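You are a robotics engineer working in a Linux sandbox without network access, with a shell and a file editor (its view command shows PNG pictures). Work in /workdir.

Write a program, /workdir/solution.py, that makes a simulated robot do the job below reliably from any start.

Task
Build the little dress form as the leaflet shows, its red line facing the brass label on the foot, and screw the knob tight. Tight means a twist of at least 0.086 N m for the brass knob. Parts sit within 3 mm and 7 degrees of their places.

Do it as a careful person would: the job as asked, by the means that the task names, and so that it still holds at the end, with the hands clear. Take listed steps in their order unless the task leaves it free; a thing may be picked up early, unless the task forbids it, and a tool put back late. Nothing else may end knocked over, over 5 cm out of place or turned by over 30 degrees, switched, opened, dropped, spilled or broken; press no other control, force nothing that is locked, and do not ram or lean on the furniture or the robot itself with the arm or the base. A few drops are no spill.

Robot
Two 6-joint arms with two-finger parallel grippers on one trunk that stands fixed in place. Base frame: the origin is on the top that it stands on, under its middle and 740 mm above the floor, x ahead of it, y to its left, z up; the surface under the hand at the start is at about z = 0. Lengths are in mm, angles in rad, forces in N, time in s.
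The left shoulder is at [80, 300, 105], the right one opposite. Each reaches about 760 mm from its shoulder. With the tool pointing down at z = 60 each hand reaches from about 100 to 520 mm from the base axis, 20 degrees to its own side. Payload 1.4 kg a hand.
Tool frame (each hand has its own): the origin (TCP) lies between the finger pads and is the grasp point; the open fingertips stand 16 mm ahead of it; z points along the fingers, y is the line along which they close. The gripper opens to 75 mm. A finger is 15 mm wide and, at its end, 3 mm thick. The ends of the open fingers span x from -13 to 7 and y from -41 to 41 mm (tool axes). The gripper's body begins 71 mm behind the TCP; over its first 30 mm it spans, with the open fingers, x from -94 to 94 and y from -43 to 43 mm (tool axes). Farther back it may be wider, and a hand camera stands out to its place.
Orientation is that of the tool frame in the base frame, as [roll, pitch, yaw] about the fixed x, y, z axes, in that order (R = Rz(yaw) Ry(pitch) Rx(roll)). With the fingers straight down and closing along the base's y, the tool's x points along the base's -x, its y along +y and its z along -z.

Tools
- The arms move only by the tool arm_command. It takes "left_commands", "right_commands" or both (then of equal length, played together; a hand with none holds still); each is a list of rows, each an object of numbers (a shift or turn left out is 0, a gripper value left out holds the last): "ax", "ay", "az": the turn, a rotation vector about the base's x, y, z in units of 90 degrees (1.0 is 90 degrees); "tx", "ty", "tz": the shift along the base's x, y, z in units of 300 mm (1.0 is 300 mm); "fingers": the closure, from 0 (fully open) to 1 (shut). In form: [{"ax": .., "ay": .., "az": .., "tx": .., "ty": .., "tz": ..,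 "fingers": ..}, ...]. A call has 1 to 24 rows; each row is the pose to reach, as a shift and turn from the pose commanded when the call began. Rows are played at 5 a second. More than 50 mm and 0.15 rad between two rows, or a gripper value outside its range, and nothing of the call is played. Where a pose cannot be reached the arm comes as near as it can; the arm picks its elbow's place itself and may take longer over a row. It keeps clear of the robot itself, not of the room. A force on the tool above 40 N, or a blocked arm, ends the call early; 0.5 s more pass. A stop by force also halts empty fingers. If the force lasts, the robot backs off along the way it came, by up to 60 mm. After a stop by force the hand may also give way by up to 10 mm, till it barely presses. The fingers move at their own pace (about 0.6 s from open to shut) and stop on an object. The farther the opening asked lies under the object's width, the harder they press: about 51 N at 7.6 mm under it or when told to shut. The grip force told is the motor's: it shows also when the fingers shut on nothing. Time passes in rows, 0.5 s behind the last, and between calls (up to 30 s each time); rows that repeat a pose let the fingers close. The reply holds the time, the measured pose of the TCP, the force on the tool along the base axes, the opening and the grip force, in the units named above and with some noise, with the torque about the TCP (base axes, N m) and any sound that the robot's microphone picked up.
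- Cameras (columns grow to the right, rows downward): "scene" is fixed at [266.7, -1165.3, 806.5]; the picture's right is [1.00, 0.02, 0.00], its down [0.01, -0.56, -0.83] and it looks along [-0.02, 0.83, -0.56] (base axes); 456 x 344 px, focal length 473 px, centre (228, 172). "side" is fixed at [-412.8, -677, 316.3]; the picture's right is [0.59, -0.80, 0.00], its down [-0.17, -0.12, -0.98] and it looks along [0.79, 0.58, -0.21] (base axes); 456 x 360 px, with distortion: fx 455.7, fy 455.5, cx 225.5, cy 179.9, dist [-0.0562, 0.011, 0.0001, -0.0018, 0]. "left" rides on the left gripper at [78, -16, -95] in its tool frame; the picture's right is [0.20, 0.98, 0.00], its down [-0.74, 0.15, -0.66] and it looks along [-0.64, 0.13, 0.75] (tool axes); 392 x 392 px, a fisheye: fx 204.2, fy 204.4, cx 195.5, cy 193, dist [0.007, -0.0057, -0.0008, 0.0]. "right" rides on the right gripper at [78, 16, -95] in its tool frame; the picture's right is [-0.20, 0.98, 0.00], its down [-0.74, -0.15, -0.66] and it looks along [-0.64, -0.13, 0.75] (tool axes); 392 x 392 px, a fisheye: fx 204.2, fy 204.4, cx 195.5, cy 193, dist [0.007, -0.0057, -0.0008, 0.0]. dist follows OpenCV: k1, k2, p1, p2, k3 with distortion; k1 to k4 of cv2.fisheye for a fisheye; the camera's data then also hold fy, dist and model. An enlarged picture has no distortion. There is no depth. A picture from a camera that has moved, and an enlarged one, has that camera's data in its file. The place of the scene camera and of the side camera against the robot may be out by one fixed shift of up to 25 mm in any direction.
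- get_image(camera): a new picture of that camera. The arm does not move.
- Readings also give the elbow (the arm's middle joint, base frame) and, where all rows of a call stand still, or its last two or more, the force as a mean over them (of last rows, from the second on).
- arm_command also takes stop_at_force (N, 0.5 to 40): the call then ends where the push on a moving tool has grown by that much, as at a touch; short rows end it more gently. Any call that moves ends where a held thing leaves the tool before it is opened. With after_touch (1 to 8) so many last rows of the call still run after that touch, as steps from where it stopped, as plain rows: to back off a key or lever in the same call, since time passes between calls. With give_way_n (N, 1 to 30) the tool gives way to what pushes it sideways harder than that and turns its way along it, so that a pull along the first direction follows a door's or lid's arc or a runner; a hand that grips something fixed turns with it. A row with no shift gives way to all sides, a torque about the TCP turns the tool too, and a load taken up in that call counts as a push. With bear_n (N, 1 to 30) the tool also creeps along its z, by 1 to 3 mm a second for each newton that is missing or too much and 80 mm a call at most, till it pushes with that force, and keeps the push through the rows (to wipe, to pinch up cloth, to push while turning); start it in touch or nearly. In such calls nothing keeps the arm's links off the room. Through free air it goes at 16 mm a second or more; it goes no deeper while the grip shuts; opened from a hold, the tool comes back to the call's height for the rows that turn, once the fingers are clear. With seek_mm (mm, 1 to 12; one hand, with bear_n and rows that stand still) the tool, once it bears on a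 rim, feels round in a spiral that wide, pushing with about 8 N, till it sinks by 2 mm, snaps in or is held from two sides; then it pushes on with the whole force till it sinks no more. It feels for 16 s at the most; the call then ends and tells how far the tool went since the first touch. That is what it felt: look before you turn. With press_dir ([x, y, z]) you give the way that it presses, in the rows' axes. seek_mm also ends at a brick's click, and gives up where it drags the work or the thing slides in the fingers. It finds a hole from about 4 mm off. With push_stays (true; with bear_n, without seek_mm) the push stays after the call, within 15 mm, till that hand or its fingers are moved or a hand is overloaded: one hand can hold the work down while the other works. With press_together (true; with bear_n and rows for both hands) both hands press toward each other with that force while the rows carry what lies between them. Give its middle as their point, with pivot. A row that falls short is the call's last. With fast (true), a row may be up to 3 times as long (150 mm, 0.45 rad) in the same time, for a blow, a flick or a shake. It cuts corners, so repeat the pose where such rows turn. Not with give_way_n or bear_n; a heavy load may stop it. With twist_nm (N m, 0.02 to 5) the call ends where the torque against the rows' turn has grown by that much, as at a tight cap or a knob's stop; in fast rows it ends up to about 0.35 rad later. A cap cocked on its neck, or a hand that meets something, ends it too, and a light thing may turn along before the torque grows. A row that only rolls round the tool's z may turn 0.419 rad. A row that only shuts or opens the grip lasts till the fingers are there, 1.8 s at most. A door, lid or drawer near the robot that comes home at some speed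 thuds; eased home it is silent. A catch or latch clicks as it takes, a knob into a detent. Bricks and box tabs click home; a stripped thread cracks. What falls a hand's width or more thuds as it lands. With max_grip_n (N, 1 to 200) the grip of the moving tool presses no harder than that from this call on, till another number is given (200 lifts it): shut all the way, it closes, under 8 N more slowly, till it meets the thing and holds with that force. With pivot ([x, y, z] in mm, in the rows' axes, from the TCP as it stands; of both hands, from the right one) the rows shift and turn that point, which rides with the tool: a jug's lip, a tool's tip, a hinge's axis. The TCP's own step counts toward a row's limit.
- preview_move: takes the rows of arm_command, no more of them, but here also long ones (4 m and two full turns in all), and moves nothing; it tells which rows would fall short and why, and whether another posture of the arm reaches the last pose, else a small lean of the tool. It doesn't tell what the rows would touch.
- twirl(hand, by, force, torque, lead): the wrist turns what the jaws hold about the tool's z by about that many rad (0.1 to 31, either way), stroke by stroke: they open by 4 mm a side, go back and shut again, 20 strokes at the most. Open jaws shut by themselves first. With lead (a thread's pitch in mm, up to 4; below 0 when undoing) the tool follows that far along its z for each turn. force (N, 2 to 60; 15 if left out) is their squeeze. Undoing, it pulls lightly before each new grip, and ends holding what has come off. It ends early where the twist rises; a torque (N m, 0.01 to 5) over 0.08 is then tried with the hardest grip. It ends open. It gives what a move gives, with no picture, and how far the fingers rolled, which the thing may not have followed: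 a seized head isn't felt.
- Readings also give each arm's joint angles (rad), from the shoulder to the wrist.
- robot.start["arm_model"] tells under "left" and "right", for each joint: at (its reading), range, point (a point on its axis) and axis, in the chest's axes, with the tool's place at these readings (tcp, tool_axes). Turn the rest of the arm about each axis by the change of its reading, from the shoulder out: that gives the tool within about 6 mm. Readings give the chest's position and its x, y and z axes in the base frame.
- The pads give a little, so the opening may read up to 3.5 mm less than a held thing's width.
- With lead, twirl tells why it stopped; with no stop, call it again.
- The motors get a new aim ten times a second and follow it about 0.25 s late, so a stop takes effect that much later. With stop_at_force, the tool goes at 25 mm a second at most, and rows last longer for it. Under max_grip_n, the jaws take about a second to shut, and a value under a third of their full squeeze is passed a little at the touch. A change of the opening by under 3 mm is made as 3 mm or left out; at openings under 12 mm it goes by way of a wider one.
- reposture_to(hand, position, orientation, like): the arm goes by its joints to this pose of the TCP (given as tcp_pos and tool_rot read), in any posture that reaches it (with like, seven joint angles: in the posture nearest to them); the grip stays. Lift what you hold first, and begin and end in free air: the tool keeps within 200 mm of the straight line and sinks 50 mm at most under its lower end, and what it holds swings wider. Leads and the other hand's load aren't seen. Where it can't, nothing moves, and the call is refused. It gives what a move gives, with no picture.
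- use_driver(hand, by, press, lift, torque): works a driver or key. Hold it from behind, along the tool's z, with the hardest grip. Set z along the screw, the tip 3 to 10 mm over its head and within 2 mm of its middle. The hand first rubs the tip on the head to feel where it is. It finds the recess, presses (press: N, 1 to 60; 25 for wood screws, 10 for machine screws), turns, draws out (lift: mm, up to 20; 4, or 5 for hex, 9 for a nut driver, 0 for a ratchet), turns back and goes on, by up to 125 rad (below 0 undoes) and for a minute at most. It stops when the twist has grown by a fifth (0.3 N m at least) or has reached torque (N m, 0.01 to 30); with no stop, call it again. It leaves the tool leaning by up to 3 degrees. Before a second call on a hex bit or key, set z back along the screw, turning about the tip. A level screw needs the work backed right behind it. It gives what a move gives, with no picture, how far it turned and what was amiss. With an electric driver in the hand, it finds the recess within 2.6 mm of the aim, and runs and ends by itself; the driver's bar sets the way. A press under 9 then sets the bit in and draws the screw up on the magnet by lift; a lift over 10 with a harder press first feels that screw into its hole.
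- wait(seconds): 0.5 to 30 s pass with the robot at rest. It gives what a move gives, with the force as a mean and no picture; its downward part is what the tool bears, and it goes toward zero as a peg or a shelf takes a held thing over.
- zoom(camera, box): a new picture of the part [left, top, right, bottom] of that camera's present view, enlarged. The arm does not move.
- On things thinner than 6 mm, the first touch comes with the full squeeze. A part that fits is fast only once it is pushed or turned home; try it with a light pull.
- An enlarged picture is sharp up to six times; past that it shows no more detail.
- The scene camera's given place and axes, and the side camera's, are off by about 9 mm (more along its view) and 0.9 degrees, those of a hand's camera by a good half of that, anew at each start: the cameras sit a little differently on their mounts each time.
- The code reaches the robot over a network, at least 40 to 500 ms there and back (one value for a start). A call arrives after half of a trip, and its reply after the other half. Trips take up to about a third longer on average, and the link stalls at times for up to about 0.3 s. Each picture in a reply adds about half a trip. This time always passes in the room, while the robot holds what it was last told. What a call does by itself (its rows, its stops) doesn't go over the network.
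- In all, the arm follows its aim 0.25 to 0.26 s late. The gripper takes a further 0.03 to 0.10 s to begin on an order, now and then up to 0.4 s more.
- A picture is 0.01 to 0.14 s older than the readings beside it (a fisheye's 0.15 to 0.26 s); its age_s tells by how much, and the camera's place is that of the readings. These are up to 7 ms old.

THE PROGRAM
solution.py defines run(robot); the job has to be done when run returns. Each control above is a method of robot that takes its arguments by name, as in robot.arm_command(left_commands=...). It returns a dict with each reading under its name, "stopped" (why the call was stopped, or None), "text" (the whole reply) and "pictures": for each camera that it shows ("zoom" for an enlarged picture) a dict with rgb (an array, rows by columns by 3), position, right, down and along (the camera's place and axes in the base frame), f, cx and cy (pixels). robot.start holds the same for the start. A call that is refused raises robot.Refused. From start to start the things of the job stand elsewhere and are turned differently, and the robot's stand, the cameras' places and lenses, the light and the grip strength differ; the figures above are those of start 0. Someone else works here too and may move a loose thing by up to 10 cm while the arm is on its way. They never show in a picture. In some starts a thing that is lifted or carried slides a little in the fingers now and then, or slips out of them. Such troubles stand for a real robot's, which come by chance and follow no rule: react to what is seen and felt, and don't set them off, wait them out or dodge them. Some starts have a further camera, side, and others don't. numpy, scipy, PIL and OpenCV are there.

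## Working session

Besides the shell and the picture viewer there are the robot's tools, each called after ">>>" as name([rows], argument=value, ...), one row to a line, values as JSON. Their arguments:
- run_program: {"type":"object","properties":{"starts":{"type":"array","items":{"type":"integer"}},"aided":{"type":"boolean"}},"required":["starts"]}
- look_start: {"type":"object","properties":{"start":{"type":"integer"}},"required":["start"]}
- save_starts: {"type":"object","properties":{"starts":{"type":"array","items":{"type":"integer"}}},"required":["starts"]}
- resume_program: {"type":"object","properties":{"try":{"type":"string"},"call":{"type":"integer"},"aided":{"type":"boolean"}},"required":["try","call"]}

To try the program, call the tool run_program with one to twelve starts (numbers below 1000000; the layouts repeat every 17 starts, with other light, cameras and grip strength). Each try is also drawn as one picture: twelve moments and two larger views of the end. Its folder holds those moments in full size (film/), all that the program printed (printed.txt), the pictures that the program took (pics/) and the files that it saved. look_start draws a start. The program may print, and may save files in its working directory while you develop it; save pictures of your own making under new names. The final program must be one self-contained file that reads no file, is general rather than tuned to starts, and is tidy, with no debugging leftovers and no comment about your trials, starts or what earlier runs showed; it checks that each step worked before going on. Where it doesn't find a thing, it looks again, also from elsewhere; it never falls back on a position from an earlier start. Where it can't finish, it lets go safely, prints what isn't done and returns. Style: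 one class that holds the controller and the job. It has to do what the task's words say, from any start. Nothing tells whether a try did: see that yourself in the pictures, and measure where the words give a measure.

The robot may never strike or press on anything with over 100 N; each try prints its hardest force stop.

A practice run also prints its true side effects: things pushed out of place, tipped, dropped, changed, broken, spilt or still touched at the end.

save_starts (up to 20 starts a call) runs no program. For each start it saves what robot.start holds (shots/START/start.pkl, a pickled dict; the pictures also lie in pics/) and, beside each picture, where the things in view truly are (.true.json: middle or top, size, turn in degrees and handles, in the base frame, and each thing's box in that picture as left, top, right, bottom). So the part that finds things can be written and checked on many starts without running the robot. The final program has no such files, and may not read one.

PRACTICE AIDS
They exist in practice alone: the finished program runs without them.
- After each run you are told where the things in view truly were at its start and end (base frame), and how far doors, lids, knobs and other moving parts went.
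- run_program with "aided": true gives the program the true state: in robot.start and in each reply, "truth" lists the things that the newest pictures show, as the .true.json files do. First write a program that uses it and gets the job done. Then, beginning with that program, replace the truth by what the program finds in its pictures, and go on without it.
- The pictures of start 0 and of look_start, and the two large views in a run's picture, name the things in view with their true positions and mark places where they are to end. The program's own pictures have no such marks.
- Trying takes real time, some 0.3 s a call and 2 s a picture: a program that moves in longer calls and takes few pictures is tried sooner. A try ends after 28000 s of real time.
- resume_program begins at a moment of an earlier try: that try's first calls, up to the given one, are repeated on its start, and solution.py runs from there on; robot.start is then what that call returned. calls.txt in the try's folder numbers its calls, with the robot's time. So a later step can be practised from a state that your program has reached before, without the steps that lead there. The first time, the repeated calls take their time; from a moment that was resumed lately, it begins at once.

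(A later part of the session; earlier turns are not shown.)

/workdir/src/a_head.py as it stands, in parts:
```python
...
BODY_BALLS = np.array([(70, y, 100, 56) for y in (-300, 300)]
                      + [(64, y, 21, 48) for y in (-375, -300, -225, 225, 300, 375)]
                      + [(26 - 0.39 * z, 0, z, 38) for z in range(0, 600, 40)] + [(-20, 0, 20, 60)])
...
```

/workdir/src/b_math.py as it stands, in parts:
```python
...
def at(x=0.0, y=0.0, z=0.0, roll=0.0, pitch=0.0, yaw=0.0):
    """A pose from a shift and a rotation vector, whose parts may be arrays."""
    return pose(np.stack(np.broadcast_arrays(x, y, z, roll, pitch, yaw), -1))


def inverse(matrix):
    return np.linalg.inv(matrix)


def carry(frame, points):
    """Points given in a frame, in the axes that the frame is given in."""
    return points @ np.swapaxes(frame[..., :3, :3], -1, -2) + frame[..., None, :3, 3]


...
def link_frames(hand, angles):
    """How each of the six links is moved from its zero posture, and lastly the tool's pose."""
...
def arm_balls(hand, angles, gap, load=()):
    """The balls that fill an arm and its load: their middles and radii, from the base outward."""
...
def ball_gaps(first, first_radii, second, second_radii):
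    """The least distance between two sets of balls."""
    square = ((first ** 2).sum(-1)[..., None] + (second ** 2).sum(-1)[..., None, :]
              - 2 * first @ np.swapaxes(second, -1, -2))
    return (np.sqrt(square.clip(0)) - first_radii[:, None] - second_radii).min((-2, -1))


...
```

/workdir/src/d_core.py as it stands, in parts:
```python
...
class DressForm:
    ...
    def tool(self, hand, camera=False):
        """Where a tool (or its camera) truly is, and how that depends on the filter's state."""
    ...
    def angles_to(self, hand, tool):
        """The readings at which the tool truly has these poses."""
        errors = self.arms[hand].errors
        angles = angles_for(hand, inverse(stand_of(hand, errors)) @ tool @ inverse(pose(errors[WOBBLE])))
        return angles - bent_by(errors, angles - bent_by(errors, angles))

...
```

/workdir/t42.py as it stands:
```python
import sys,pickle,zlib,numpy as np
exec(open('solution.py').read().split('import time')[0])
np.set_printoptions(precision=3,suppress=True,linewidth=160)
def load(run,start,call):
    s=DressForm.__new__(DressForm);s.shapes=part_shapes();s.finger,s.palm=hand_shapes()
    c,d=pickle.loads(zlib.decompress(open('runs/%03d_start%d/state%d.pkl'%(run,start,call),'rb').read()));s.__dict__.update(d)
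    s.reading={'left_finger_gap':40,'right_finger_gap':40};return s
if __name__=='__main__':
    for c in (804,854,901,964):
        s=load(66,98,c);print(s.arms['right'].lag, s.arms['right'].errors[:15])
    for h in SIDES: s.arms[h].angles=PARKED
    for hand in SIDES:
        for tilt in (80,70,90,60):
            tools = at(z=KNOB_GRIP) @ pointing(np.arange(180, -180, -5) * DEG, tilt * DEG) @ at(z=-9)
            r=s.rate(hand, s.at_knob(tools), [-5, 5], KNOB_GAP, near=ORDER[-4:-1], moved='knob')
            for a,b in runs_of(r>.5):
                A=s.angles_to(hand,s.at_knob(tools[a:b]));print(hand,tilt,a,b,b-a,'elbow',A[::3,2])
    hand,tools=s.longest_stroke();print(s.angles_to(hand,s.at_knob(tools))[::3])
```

```bash
cd /workdir && cat > t47.py <<'E'
from t46 import *
np.set_printoptions(precision=2)
oth=lambda h:'left' if h=='right' else 'right'
for why in ('other arm','body'):
    R=[]
    for hand,w,aims,k,oa,oaim,sh in B:
        if why not in w or k==0: continue
        m,r=arm_balls(hand,aims[k],75)
        if why=='body':
            m2,r2=BODY_BALLS[:,:3],BODY_BALLS[:,3];G=np.linalg.norm(m[:,None]-m2,axis=-1)-r[:,None]-r2;G[:7]=999
            self_=ball_gaps(m[16:],r[16:],m[2:6],r[2:6])
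        else:
            m2,r2=arm_balls(oth(hand),oa,75);G=np.linalg.norm(m[:,None]-m2,axis=-1)-r[:,None]-r2;self_=999
        i,j=np.unravel_index(G.argmin(),G.shape);R.append((min(G.min(),self_),hand[0],i,j,round(self_),sh,aims[k],m[i].round()))
    R.sort(key=lambda x:-x[0]);print(why)
    for x in R[:22]: print('%.0f'%x[0],*x[1:])
E
python t47.py; python - <<'E'
import re
t=open('/workdir/runs/066_start95/calls.txt').read().split('\n');print(t[368:392])
E
```

```text
other arm
47 r 14 6 999 4.0 [1.58 0.39 1.13 1.4  1.83 0.55] [ 58. 118. 358.]
42 l 14 6 999 4.0 [1.58 0.41 1.16 1.41 2.21 0.7 ] [  57. -120.  343.]
33 l 16 5 999 29.0 [1.72 0.24 1.35 0.99 2.8  1.7 ] [   3. -168.  253.]
31 l 14 6 999 11.0 [1.55 0.43 1.16 1.11 2.04 0.06] [  67. -143.  351.]
26 r 43 14 999 7.0 [ 0.96  0.49  1.03 -0.09  2.08 -1.11] [411. 165. 399.]
26 r 14 6 999 10.0 [1.63 0.42 1.26 1.22 2.34 0.49] [ 34. 133. 318.]
26 r 14 6 999 5.0 [1.57 0.5  1.13 1.33 1.54 0.44] [ 59. 148. 317.]
24 l 15 14 999 3.0 [ 0.72  0.54  1.1  -0.36  2.17 -0.88] [427. -14. 398.]
22 l 14 6 999 10.0 [ 1.69  0.36  1.51  0.73  2.2  -0.08] [   9. -134.  293.]
20 l 57 4 999 6.0 [ 1.66  0.36  1.73 -0.2   2.7  -0.25] [  86. -234.  255.]
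18 l 15 14 999 8.0 [ 0.75  0.6   0.78  0.48  2.66 -0.73] [413. -18. 404.]
18 r 15 14 999 6.0 [ 0.81  0.35  1.27 -0.1   2.26 -0.57] [366.  15. 407.]
17 r 14 14 999 6.0 [ 0.79  0.4   0.83  0.65  2.11 -0.1 ] [352.  -6. 505.]
17 l 48 14 999 9.0 [ 0.67  0.17  1.03  0.7   1.13 -1.2 ] [394. -41. 389.]
16 l 54 2 999 5.0 [1.59 0.45 1.63 0.12 2.36 0.56] [  85. -237.  151.]
16 l 57 14 999 3.0 [ 0.59  0.19  1.26  0.65  1.45 -0.46] [402. -23. 378.]
15 l 15 14 999 8.0 [ 0.77  0.54  1.01 -0.15  2.09 -1.31] [408. -30. 413.]
15 r 44 14 999 7.0 [ 0.62  0.05  1.37  0.26  1.27 -0.63] [351.  23. 451.]
15 l 14 5 999 9.0 [1.56 0.58 1.29 0.88 2.24 0.57] [  64. -181.  259.]
15 l 14 41 999 11.0 [0.81 0.03 1.81 0.98 1.6  0.72] [296.  53. 303.]
15 r 14 14 999 4.0 [ 0.78  0.29  1.21 -0.06  2.38 -0.91] [346. -18. 487.]
14 l 14 13 999 7.0 [0.82 0.51 0.71 1.34 2.32 0.16] [358. -16. 434.]
body
8 r 13 14 259 4.0 [ 1.72  0.14  2.2  -0.85  2.03  0.19] [ 13.   8. 268.]
7 l 12 15 271 5.0 [ 1.77  0.21  1.85 -0.25  2.72 -0.26] [ -2. -12. 302.]
6 r 12 15 273 5.0 [ 1.77  0.23  1.83 -0.24  2.65  0.36] [ -3.  17. 300.]
6 r 12 15 268 5.0 [1.77 0.18 1.89 0.01 2.48 0.42] [ -2.   4. 301.]
5 r 15 16 257 3.0 [ 1.87 -0.12  2.11 -0.67  2.69 -0.32] [-23.   2. 342.]
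5 r 12 16 268 10.0 [ 1.87  0.05  1.85 -0.75  2.81 -0.4 ] [-25. -28. 345.]
5 l 12 14 265 7.0 [ 1.75  0.12  2.13 -0.71  2.13 -0.51] [  9.  24. 260.]
5 r 16 0 7 3.0 [ 1.69 -0.53  2.4   1.23  2.12  0.55] [  15. -260.  145.]
4 r 16 0 4 6.0 [ 0.62 -0.67  2.38  1.03  1.12 -0.14] [  75. -257.  169.]
3 r 45 5 280 6.0 [ 1.41  0.42  1.88 -0.18  1.11 -0.03] [102. 243.  56.]
3 l 13 13 229 5.0 [ 1.7   0.19  2.16 -0.16  2.5  -0.18] [ 16. -30. 232.]
3 l 12 12 243 6.0 [ 1.64  0.32  2.3  -0.84  2.52 -0.02] [ 40.  23. 174.]
2 l 16 1 2 4.0 [ 0.92 -0.6   2.33  1.09  1.9   0.09] [ 81. 258. 170.]
2 r 16 8 257 9.0 [ 1.68  0.27  2.2  -0.42  2.24 -0.05] [52. 46. 32.]
2 l 14 14 62 5.0 [ 1.84 -0.22  2.1   1.2   2.63  0.57] [-10.  50. 274.]
1 r 42 10 151 4.0 [ 1.68 -0.09  2.36  0.13  2.05 -0.47] [39. 30. 90.]
1 r 45 4 23 4.0 [ 1.7  -0.43  2.38  1.4   2.    1.53] [  85. -228.   69.]
1 l 41 1 18 3.0 [ 1.68 -0.4   2.44  1.45  2.26  1.56] [ 99. 244. 135.]
1 l 16 23 252 10.0 [ 1.64  0.22  2.23 -0.38  2.25  0.39] [ 22. -68.  37.]
0 l 16 1 1 6.0 [ 0.57 -0.66  2.35  1.05  1.68 -0.09] [ 95. 277. 170.]
0 l 12 11 251 4.0 [ 1.6   0.43  2.25 -0.87  2.3   0.83] [ 50.   8. 152.]
0 l 45 5 15 5.0 [ 1.8  -0.42  2.38  1.46  2.06  1.19] [ 67. 185.  54.]
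['369 589.8 s arm_command', '370 593.6 s arm_command', '371 594.7 s reposture_to', '372 596.9 s arm_command', '373 597.9 s reposture_to', '374 598.9 s arm_command', '375 599.9 s reposture_to', '376 600.1 s zoom', '377 601.3 s arm_command', '378 602.3 s reposture_to', '379 603.4 s arm_command', '380 604.4 s reposture_to', '381 605.4 s arm_command', '382 606.4 s reposture_to', '383 606.7 s zoom', '384 607.9 s arm_command', '385 608.9 s reposture_to', '386 609.9 s arm_command', '387 610.9 s reposture_to', '388 611.9 s arm_command', '389 613.0 s reposture_to', '390 613.2 s zoom', '391 618.2 s arm_command', '392 618.5 s get_image']
```

```bash
cd /workdir && cat > t48.py <<'E'
from t46 import *
from scipy.optimize import differential_evolution as de
np.set_printoptions(precision=1)
oth=lambda h:'left' if h=='right' else 'right'
S=[]
for hand,w,aims,k,oa,oaim,sh in B:
    if k==0: continue
    if 'other' in w: S.append((hand,aims[k],oa,1))
    S.append((hand,aims[k-1],oa,0))
S.append(('right',np.array([1.08, 0.37, 1.41, 1.48, 2.045, -1.05]),np.array([0.465, 0.823, 1.067, 0.683, 0.229, -0.862]),1))
L=np.array([a if h=='left' else o for h,a,o,b in S]);R=np.array([o if h=='left' else a for h,a,o,b in S]);bad=np.array([s[3] for s in S])==1
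ml,r=arm_balls('left',L,75);mr,_=arm_balls('right',R,75);FL,FR=link_frames('left',L),link_frames('right',R)
g0=ball_gaps(ml,r,mr,r);print('case 94',g0[-1])
keep=bad|(g0<70);ml,mr,FL,FR,bad,g0=[x[keep] for x in (ml,mr,FL,FR,bad,g0)]
def gap(extra):
    el=np.stack([carry(FL[:,i],b[None,:3])[:,0] for i,b in extra],1);er=np.stack([carry(FR[:,i],b[None,:3]*[1,-1,1])[:,0] for i,b in extra],1);re=np.array([b[3] for i,b in extra])
    return np.min([g0,ball_gaps(el,re,mr,r),ball_gaps(er,re,ml,r),ball_gaps(el,re,er,re)],0)
def loss(g): return (np.maximum(g[bad],0)**2).sum()+(np.minimum(g[~bad]+22,0)**2).sum()
print(loss(g0));extra=[]
C={0:(70,300,100),1:(80,300,330),2:(100,300,400),3:(350,300,390),4:(325,300,345),6:(-30,0,-90)}
for it in range(3):
    best=None
    for i,c in C.items():
        o=de(lambda b:loss(gap(extra+[(i,b)])),[(x-90,x+90) for x in c]+[(15,60)],maxiter=25,popsize=10,seed=0,polish=False)
        if best is None or o.fun<best[0]: best=(o.fun,i,o.x)
    extra.append(best[1:]);g=gap(extra);print(best,np.sort(g[bad])[-12:],np.percentile(g[~bad],[0,5,20]),g[-1])
E
python t48.py; cat > t49.py <<'E'
from t42 import *
s=load(66,95,368);n='waist'
seat,tip=s.seat(n);tool=seat@at(z=tip+26)@inverse(s.poses[n]);g=s.angles_to('right',tool);print(g,tool[:3,3])
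P=np.linspace(s.arms['right'].angles-[0,.1,.1,-.2,0,0],g,8);m,r=arm_balls('right',P,50);m2,_=arm_balls('left',s.arms['left'].angles,75)
for k in range(8):
    G=np.linalg.norm(m[k][:,None]-m2,axis=-1)-r[:,None]-r;H=np.linalg.norm(m[k][:,None]-BODY_BALLS[:,:3],axis=-1)-r[:,None]-BODY_BALLS[:,3];H[:7]=999
    print(round(G.min()),np.unravel_index(G.argmin(),G.shape),round(H.min()),np.unravel_index(H.argmin(),H.shape))
E
python t49.py
```

```text
case 94 52.42378418560105
20170.967454755322
(np.float64(3409.9763108847665), 4, array([410.6, 301.2, 372.4,  43.5])) [ 7.7  7.8  7.9  8.3  8.4  8.8  9.2  9.8 10.2 10.5 12.2 13.8] [-36.1 -24.5 -17.8] 4.482018761078891
(np.float64(2644.229758189431), 0, array([ 79.6, 262.5,  98.3,  33.2])) [ 5.2  6.1  6.3  7.7  7.8  7.9  8.3  8.4  8.8  9.2  9.8 10.2] [-36.1 -24.5 -17.8] 4.482018761078891
(np.float64(2017.8521396329197), 3, array([316.4, 289.4, 412.5,  49.2])) [0.3 1.6 2.5 2.8 3.6 4.2 4.5 4.8 7.7 8.3 8.8 9.8] [-36.1 -24.5 -17.9] 4.482018761078891
[1.584 0.354 1.228 1.166 2.256 0.949] [121.01  123.816 192.557]
131 (np.int64(37), np.int64(1)) 116 (np.int64(37), np.int64(1))
111 (np.int64(37), np.int64(1)) 96 (np.int64(37), np.int64(1))
97 (np.int64(43), np.int64(3)) 83 (np.int64(37), np.int64(1))
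84 (np.int64(43), np.int64(3)) 77 (np.int64(33), np.int64(1))
78 (np.int64(42), np.int64(3)) 79 (np.int64(33), np.int64(1))
57 (np.int64(14), np.int64(6)) 66 (np.int64(16), np.int64(12))
42 (np.int64(14), np.int64(6)) 48 (np.int64(16), np.int64(13))
41 (np.int64(14), np.int64(6)) 35 (np.int64(16), np.int64(13))
```

```bash
cd /workdir && wc -l src/*.py && cat src/a_head.py src/b_math.py
```

```text
   142 src/a_head.py
   162 src/b_math.py
   253 src/c_shape.py
   385 src/d_core.py
   350 src/e_plan.py
   235 src/f_find.py
   328 src/g_handle.py
   196 src/h_job.py
     4 src/z_run.py
  2055 total
"""Builds the little dress form on its iron foot and screws the brass knob tight.

The hand cameras match shape models of the parts to their pictures.  One Kalman filter holds the
poses of all parts together with the errors of both arms, so every look also calibrates the arm.
Lengths are in mm, angles in rad, and poses are 4 x 4 matrices.  A part's own frame has its origin
in the middle of its underside, z up, x along its length, and its front toward -y.
"""
from types import SimpleNamespace as Record

import cv2
import numpy as np
from scipy.ndimage import median_filter
from scipy.spatial import ConvexHull
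from scipy.spatial.transform import Rotation

DEG = np.pi / 180
DOWN = np.array([0, 0, -1])

# ---------------------------------------------------------------- the robot

SIDES = {'left': 1, 'right': -1}
JOINT_ZERO = np.array([0, 0, 90, 90, 90, 0]) * DEG
JOINT_LOW = np.array([-2.583, -1.536, 0.035, -1.536, 0.035, -2.059])
JOINT_HIGH = np.array([3.019, 2.059, 3.054, 1.536, 3.107, 2.059])
JOINT_POINTS = np.array([[60, 300, 64], [80, 300, 105], [80, 300, 369], [325, 300, 429], [325, 300, 355],
                         [325, 300, 319.7]])
JOINT_AXES = np.array([[0, 0, -1], [0, 1, 0], [0, 1, 0], [0, 1, 0], [1, 0, 0], [0, 0, 1]])
TOOL_POINT = np.array([281, 300, 188.7])
JOINT_LAG = np.array([7.5, 18, 11, 10, 9.5, 9.5]) * 1e-3  # how far friction keeps a joint behind its aim
JOINT_PLAY = np.array([3, 0.5, 0, 0, 1, 1]) * 1e-3  # how far a link stays behind its motor
CAMERA_MOUNT = {'left': (78, -16, -94.8, -0.5997, -0.4879, 1.3036),
                'right': (78, 16, -94.8, -0.5154, -0.6325, 1.6898)}
# Balls (x, y, z, radius) that fill the left arm's links in their zero posture, the hand and a finger.
LINK_BALLS = [[(60, 300, 35, 46), (70, 300, 100, 46)],
              [(80, 300, z, 36) for z in (155, 205, 255, 310)] + [(80, 300, 369, 46)],
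              [(105, 300, 405, 48)] + [(x, 300, 429, 35) for x in (150, 195, 240, 285)],
              [(325, 300, 429, 40), (350, 300, 390, 40), (365, 300, 355, 44)], [(325, 300, 345, 36)]]
HAND_BALLS = ([(85, -18, -106, 21), (5, -4, -114, 12), (30, -9, -112, 12), (55, -13, -110, 12), (-44, 0, -108, 34),
               (-44, 0, -140, 34), (-80, 0, -98, 24)]
              + [(x, y, -74, 18) for x in (-80, -45, -10) for y in (-30, 0, 30)])
FINGER_BALLS = [(2, 2, 13.5, 3.5), (-4, 2, 13.5, 3.5), (0, 4, 3, 5.5), (-12, 4, 2, 5.5), (-1, 7, -12, 8),
                (-22, 7, -10, 8), (-3, 10, -30, 11), (-22, 10, -28, 11), (-42, 10, -30, 11), (-7, 14, -52, 15),
                (-35, 14, -52, 15), (-62, 14, -52, 15), (-85, 14, -56, 15)]
BODY_BALLS = np.array([(70, y, 100, 56) for y in (-300, 300)]
                      + [(64, y, 21, 48) for y in (-375, -300, -225, 225, 300, 375)]
                      + [(26 - 0.39 * z, 0, z, 38) for z in range(0, 600, 40)] + [(-20, 0, 20, 60)])
FINGER = [(-62, 46, 13, -40), (-20, 23, 8, -17), (0, 13, 4, -7), (16, 6, 1.5, -1)]  # z, half width and thickness, x
PARKED = np.array([-0.75, -0.45, 1.35, 0.95, 1.57, 0])  # joint angles that keep an arm out of the other's way
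FISHEYE_RIM = 222  # the radius of a hand camera's picture, in pixels
OPEN_GAP = 75.0

# What is estimated of each arm: where it lies in the filter's state, its expected value and its spread.
OFFSETS, STAND, SAG, MOUNT, WOBBLE = slice(0, 6), slice(6, 12), slice(12, 15), slice(15, 21), slice(21, 27)
ARM_MEAN = np.r_[0, 0.008, [0] * 8, -0.019, 0, 1.7e-5, 2.3e-5, 4.5e-5, [0] * 12]
ARM_SPREAD = np.r_[0.008, 0.008, 0.01, 0.055, 0.04, 0.04, 25, 12, 12, 0.003, 0.005, 0.001, [1.5e-5] * 3,
                   3, 3.5, 6, [0.006] * 3, [0.55] * 3, [0.002] * 3]

# ---------------------------------------------------------------- the parts

# Colours as (brightness, red - blue, green - others) in log units against the table's colour:
# the mean, then the lower triangle of the root of the covariance.
PAINTS = {
    'table': (0.15, 0.01, 0.00, 0.204, 0.002, 0.052, 0.000, 0.000, 0.025),
    'cream': (-0.02, 0.45, 0.05, 0.310, 0.010, 0.071, 0.003, 0.005, 0.027),
    'wood': (-0.14, 0.70, 0.05, 0.333, -0.004, 0.085, 0.007, 0.015, 0.034),
    'brown': (-0.64, 0.55, -0.04, 0.350, 0.034, 0.163, 0.005, 0.005, 0.028),
    'yellow': (0.01, 1.12, 0.31, 0.269, -0.142, 0.254, -0.068, 0.105, 0.036),
    'green': (-0.32, 0.10, 0.38, 0.269, 0.043, 0.079, -0.085, -0.067, 0.072),
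    'blue': (-0.34, -0.46, -0.11, 0.255, 0.114, 0.164, 0.001, 0.004, 0.027),
    'purple': (-0.27, -0.02, -0.38, 0.265, 0.046, 0.076, 0.065, 0.061, 0.072),
    'red': (-0.75, 1.07, -0.38, 0.313, -0.051, 0.202, 0.036, -0.097, 0.066),
    'black': (-0.69, 0.22, -0.01, 0.441, 0.025, 0.074, 0.005, 0.004, 0.028),
    'brass': (-0.55, 1.09, 0.26, 0.301, -0.060, 0.304, -0.029, 0.083, 0.051),
    'steel': (-0.32, 0.17, 0.00, 0.532, 0.000, 0.111, 0.001, 0.001, 0.027),
    'label': (-0.06, 1.18, 0.28, 0.202, -0.032, 0.119, -0.009, 0.037, 0.031),
    'hole': (-1.43, 0.84, -0.09, 0.548, -0.085, 0.187, 0.026, 0.007, 0.174),
    'felt': (-0.43, 0.59, -0.25, 0.418, -0.029, 0.194, 0.039, -0.104, 0.043),
    'iron': (-0.66, 0.14, -0.01, 0.273, 0.033, 0.101, 0.000, 0.000, 0.026),
}
PAINT = {name: number for number, name in enumerate(PAINTS)}
PAINT_MEAN = np.array([p[:3] for p in PAINTS.values()], np.float32)
PAINT_WHITEN = np.linalg.inv([[[p[3], 0, 0], [p[4], p[5], 0], p[6:]] for p in PAINTS.values()]).astype(np.float32)
OPPONENT = np.array([[1 / 3, 1 / 3, 1 / 3], [1, 0, -1], [-0.5, 1, -0.5]], np.float32)

# Outlines at several heights: (z, half length, half depth, y of the middle), or (z, radius).
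SECTIONS = {
    'seat': [(0, 40.1, 27.1, 1), (10, 41.95, 28.65, 1.5), (20.1, 42.75, 29.2, 1.9), (26, 42.85, 29.3, 1.95)],
    'hip': [(0, 42.7, 29.15, 2), (11, 41.5, 28.6, 1.75), (22.1, 38.85, 27.2, 1.25), (28, 37.3, 26.3, 1)],
    'waist': [(0, 37.15, 26.1, 1), (10, 33.7, 24.25, 0.55), (20.1, 30.5, 22.2, 0.2), (26, 29.7, 21.7, 0)],
    'midriff': [(0, 29.4, 21.45, 0), (10, 30.2, 22.25, -0.4), (20.1, 32.1, 24.05, -0.7), (26, 33, 25.1, -1)],
    'bust': [(0, 33.15, 25.05, -1), (12, 35.6, 28.25, -2.45), (24.1, 38, 29.1, -2.8), (30, 38.75, 27.85, -2)],
}
SHOULDER = [(0, 38.6, 27.6, -2), (9, 41.4, 25.35, -0.25), (17, 43.2, 22.35, 0.9), (23, 39, 19.7, 0.8),
            (28, 28.7, 17.2, 0.5), (31, 17.1, 15.8, 0)]
# The parts in the leaflet's order.
ORDER = ['foot', 'ring', 'sleeve', 'plate', 'seat', 'hip', 'waist', 'midriff', 'bust', 'shoulder', 'neck', 'disc',
         'knob']
HEIGHT = dict(zip(ORDER, [20, 18, 36, 13, 26, 28, 26, 26, 30, 31, 18, 10, 28]))
ROUND = ('ring', 'sleeve', 'neck', 'disc', 'knob')
KEYED = ORDER[3:10]
# Whose post, tenon or stud takes each part, and how high the tip of that is.
PEG = {**dict.fromkeys(ORDER[1:4], 'foot'), **dict(zip(KEYED[1:], KEYED)), **dict.fromkeys(ORDER[10:], 'shoulder')}
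PEG_TIP = {'foot': 83, 'shoulder': 70.5, **{name: HEIGHT[name] + 9.05 for name in KEYED[:-1]}}
# How a part is gripped by its sides: the height and the y of the pads' middle, and the width there.
GRIP = {'ring': (12.5, 0, 54), 'sleeve': (25, 0, 32), 'plate': (11.5, 0, 54), 'seat': (15, 1.9, 58.6),
        'hip': (13, 1.9, 58), 'waist': (12.5, 0.9, 51.5), 'midriff': (16, -1, 50), 'bust': (16, -2.7, 58.2),
        'shoulder': (12, -1.5, 54), 'neck': (12, 0, 29), 'disc': (11, 0, 31), 'knob': (10.5, 0, 21.6)}
# By how many degrees a part may have tipped over in a fall; the ring, sleeve and disc are alike at both ends.
TIPS = {'foot': [], 'ring': [90], 'sleeve': [90], 'shoulder': [110], 'neck': [95, 180], 'disc': [90], 'knob': [90],
        **{name: [90, 157, 180] for name in KEYED[:-1]}}
# What marks a part from above: its paint, at which height, the radius within it and the radius beyond it.
MARKS = {'foot': ('iron', 18, 48, 70), 'ring': ('felt', 14, 22, 35), 'sleeve': ('brown', 22, 13, 30),
         'plate': ('brown', 12, 26, 47), 'seat': ('blue', 26, 27, 55), 'hip': ('green', 28, 25, 55),
         'waist': ('black', 26, 21, 50), 'midriff': ('yellow', 26, 24, 46), 'bust': ('purple', 30, 27, 54),
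         'shoulder': ('cream', 18, 23, 52), 'neck': ('cream', 11, 12, 23), 'disc': ('brown', 7, 13, 22),
         'knob': ('brass', 11, 8, 21)}

# Spreads of a part's shift along and turn about its own axes.
SHAPE_SPREAD = np.array([0.04, 0.04, 0.04, 0.002, 0.002, 0.002])  # what the models' own errors add to a fit
IN_JAWS = np.array([1.2, 1.2, 1.2, 0.03, 0.03, 0.03])  # how far a part may shift as the jaws close on it
ON_POST = np.array([0.25, 0.25, 0.2, 0.003, 0.003, 0.06])  # the play of the plate
ON_TENON = np.array([0.25, 0.25, 0.1, 0.0003, 0.0003, 0.03])  # the play of a section
ON_STACK = np.array([2, 2, 0.3, 0.012, 0.012, 0.05])  # how far a push may shift a part within the stack's play
SIZE_SPREAD = 0.15  # by how much a part may look too large or too small, which misjudges its distance

# ---------------------------------------------------------------- the work

CELL = 3  # the side of a cell in the map of the table
CELLS = np.stack(np.meshgrid(np.arange(-30, 780, CELL), np.arange(-750, 750, CELL), indexing='ij'), -1)
# The left hand's poses for looking over the table: x, y, and the yaw and tilt in degrees.
SURVEY = [(380, 340, 15, 30), (260, 290, 45, 30), (260, 390, 75, 30), (300, 340, 75, 40), (300, 140, 30, 20),
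          (140, 40, -45, 30), (340, 40, -90, 40), (260, 290, -60, 30)]
HOVER = 40  # how far above a part the hand stops to look at it
ARRIVAL = np.array([26, 21, 16, 12])  # how far above its peg's tip a carried part stops, if the arm reaches that high
ENTERED = 4.2  # how far a part sinks below its peg's tip only if it is on it; the arm yields by less
ELBOW_ROOM = 98  # how near one thing may lie to another without that getting in the hand's way
FELT_GAP = 48.4  # the felt ring would be squashed by a firm grip
KNOB_GAP = 40  # how far the jaws open between two strokes round the knob
KNOB_GRIP = 13  # how high the jaws hold the mounted knob, well clear of the disc
TIGHT, FIRM = 0.11, 0.145  # N m beyond the joints' friction: a twist that will do, and the one aimed at
OFF_PLACE, OFF_LINE = 3, 7 * DEG  # how far a part may end shifted and turned


# ---------------------------------------------------------------- poses and kinematics

def unit(v):
    return v / (np.linalg.norm(v, axis=-1, keepdims=True) + 1e-12)


def skew(v):
    return np.cross(np.eye(3), v[..., None, :])


def pose(step):
    """The pose for (..., 6) values: a shift and a rotation vector."""
    step = np.asarray(step, float)
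    angle = np.linalg.norm(step[..., 3:], axis=-1)[..., None, None]
    k = skew(unit(step[..., 3:]))
    result = np.zeros(step.shape[:-1] + (4, 4))
    result[..., :3, :3] = np.eye(3) + np.sin(angle) * k + (1 - np.cos(angle)) * k @ k
    result[..., :3, 3] = step[..., :3]
    result[..., 3, 3] = 1
    return result


def step_of(frame):
    """The reverse of pose()."""
    turn = Rotation.from_matrix(frame[..., :3, :3].reshape(-1, 3, 3)).as_rotvec()
    return np.concatenate([frame[..., :3, 3], turn.reshape(frame.shape[:-2] + (3,))], -1)


def at(x=0.0, y=0.0, z=0.0, roll=0.0, pitch=0.0, yaw=0.0):
    """A pose from a shift and a rotation vector, whose parts may be arrays."""
    return pose(np.stack(np.broadcast_arrays(x, y, z, roll, pitch, yaw), -1))


def inverse(matrix):
    return np.linalg.inv(matrix)


def carry(frame, points):
    """Points given in a frame, in the axes that the frame is given in."""
    return points @ np.swapaxes(frame[..., :3, :3], -1, -2) + frame[..., None, :3, 3]


def adjoint(frame):
    """Turns a small step in a frame's own axes into the same step in the axes that it is given in."""
    rot = frame[:3, :3]
    return np.block([[rot, skew(frame[:3, 3]) @ rot], [np.zeros((3, 3)), rot]])


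def yaw_of(frame):
    return np.arctan2(frame[..., 1, 0], frame[..., 0, 0])


def tilt_of(frame):
    return np.arccos(np.clip(frame[..., 2, 2], -1, 1))


def wrapped(angle):
    return (angle + np.pi) % (2 * np.pi) - np.pi


def pointing(yaw, tilt):
    """The tool with its jaws level, pointing down and tilted toward the direction yaw."""
    return at(yaw=yaw) @ at(pitch=np.pi - tilt)


def withdrawn(tool, way, curl):
    """A tool's pose moved straight up if `curl` is None, or else back along its fingers, pitching by that per mm."""
    return at(z=way) @ tool if curl is None else tool @ at(z=-way, pitch=curl * way)


def link_frames(hand, angles):
    """How each of the six links is moved from its zero posture, and lastly the tool's pose."""
    side = SIDES[hand]
    points, axes = JOINT_POINTS * [1, side, 1], JOINT_AXES * [side, 1, side]
    turns = (angles - JOINT_ZERO)[..., None] * axes
    frames = pose(np.concatenate([points + 0 * turns, turns], -1)) @ at(*-points.T)
    for i in range(1, 6):
        frames[..., i, :, :] = frames[..., i - 1, :, :] @ frames[..., i, :, :]
    return np.concatenate([frames, frames[..., 5:, :, :] @ at(*TOOL_POINT * [1, side, 1], pitch=np.pi)], -3)


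def tool_at(hand, angles):
    return link_frames(hand, angles)[..., 6, :, :]


def angles_for(hand, tool):
    """Joint angles for tool poses; nan where the arm is too short."""
    side = SIDES[hand]
    rot = tool[..., :3, :3] * [-1, 1, -1]
    wrist = tool[..., :3, 3] + rot @ [44, 0, 166.3] - [60, 300 * side, 105]
    bearing = np.arctan2(wrist[..., 1], wrist[..., 0])
    rot = at(yaw=-bearing)[..., :3, :3] @ rot
    pitch = np.arctan2(rot[..., 0, 2], rot[..., 2, 2])
    out = np.hypot(wrist[..., 0], wrist[..., 1]) - 20 + 74 * np.sin(pitch)
    up = wrist[..., 2] + 74 * np.cos(pitch)
    upper, fore = 264, np.hypot(245, 60)
    cosine = (out ** 2 + up ** 2 - upper ** 2 - fore ** 2) / (2 * upper * fore)
    bend = np.arccos(np.where(abs(cosine) < 1, cosine, np.nan))
    shoulder = np.arctan2(out, up) - np.arctan2(fore * np.sin(bend), upper + fore * np.cos(bend))
    elbow = bend + np.arctan2(60, 245)
    return np.stack([-side * bearing, shoulder, elbow, wrapped(pitch + np.pi - shoulder - elbow),
                     np.pi / 2 - side * np.arcsin(np.clip(rot[..., 1, 2], -1, 1)),
                     side * np.arctan2(rot[..., 1, 0], rot[..., 1, 1])], -1)


def bent_by(errors, angles):
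    """What offsets and gravity add to the joint angles."""
    pitch = np.cumsum(angles[..., 1:4], -1)
    reach = np.stack([264 * np.sin(pitch[..., 0]), 252 * np.sin(pitch[..., 1] - 0.24), 130 * np.sin(pitch[..., 2])], -1)
    sag = errors[..., SAG] * np.cumsum(reach[..., ::-1], -1)[..., ::-1]
    return errors[..., OFFSETS] + sag @ np.eye(6)[1:4]


def stand_of(hand, errors):
    """How an arm's base is displaced from where its readings have it."""
    foot = at(*JOINT_POINTS[0] * [1, SIDES[hand], 1])
    return foot @ pose(errors[..., STAND]) @ inverse(foot)


def true_tool(hand, angles, errors):
    """Where a tool is at these readings, for an arm with these errors."""
    return stand_of(hand, errors) @ tool_at(hand, angles + bent_by(errors, angles)) @ pose(errors[..., WOBBLE])


def true_mount(hand, errors):
    """A hand camera's pose in its tool's frame."""
    return pose(CAMERA_MOUNT[hand]) @ pose(errors[..., MOUNT])


def hand_balls(hand, gap):
    """The balls that fill a hand, in its tool's frame."""
    finger = np.array(FINGER_BALLS) + [0, gap / 2, 0, 0]
    return np.vstack([np.array(HAND_BALLS) * [1, SIDES[hand], 1, 1], finger, finger * [1, -1, 1, 1]])


def arm_balls(hand, angles, gap, load=()):
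    """The balls that fill an arm and its load: their middles and radii, from the base outward."""
    groups = [np.array(balls) * [1, SIDES[hand], 1, 1] for balls in LINK_BALLS]
    groups.append(np.vstack([hand_balls(hand, gap), *load]))
    frames = link_frames(hand, angles)
    middles = [carry(frames[..., i, :, :], balls[:, :3]) for i, balls in zip((0, 1, 2, 3, 4, 6), groups)]
    return np.concatenate(middles, -2), np.concatenate(groups)[:, 3]


def ball_gaps(first, first_radii, second, second_radii):
    """The least distance between two sets of balls."""
    square = ((first ** 2).sum(-1)[..., None] + (second ** 2).sum(-1)[..., None, :]
              - 2 * first @ np.swapaxes(second, -1, -2))
    return (np.sqrt(square.clip(0)) - first_radii[:, None] - second_radii).min((-2, -1))


def runs_of(flags):
    """The first index of each run of true flags, and the one after its last."""
    return np.flatnonzero(np.diff(np.r_[0, flags, 0])).reshape(-1, 2)


def on_table(frame, shift, turn):
    """The spread, in its own axes, of a part that may be shifted and turned on the table."""
    up = np.abs(frame[2, :3])
    return np.r_[0.05 + shift * np.sqrt(1 - up.clip(max=1) ** 2), 0.001 + turn * up]
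```

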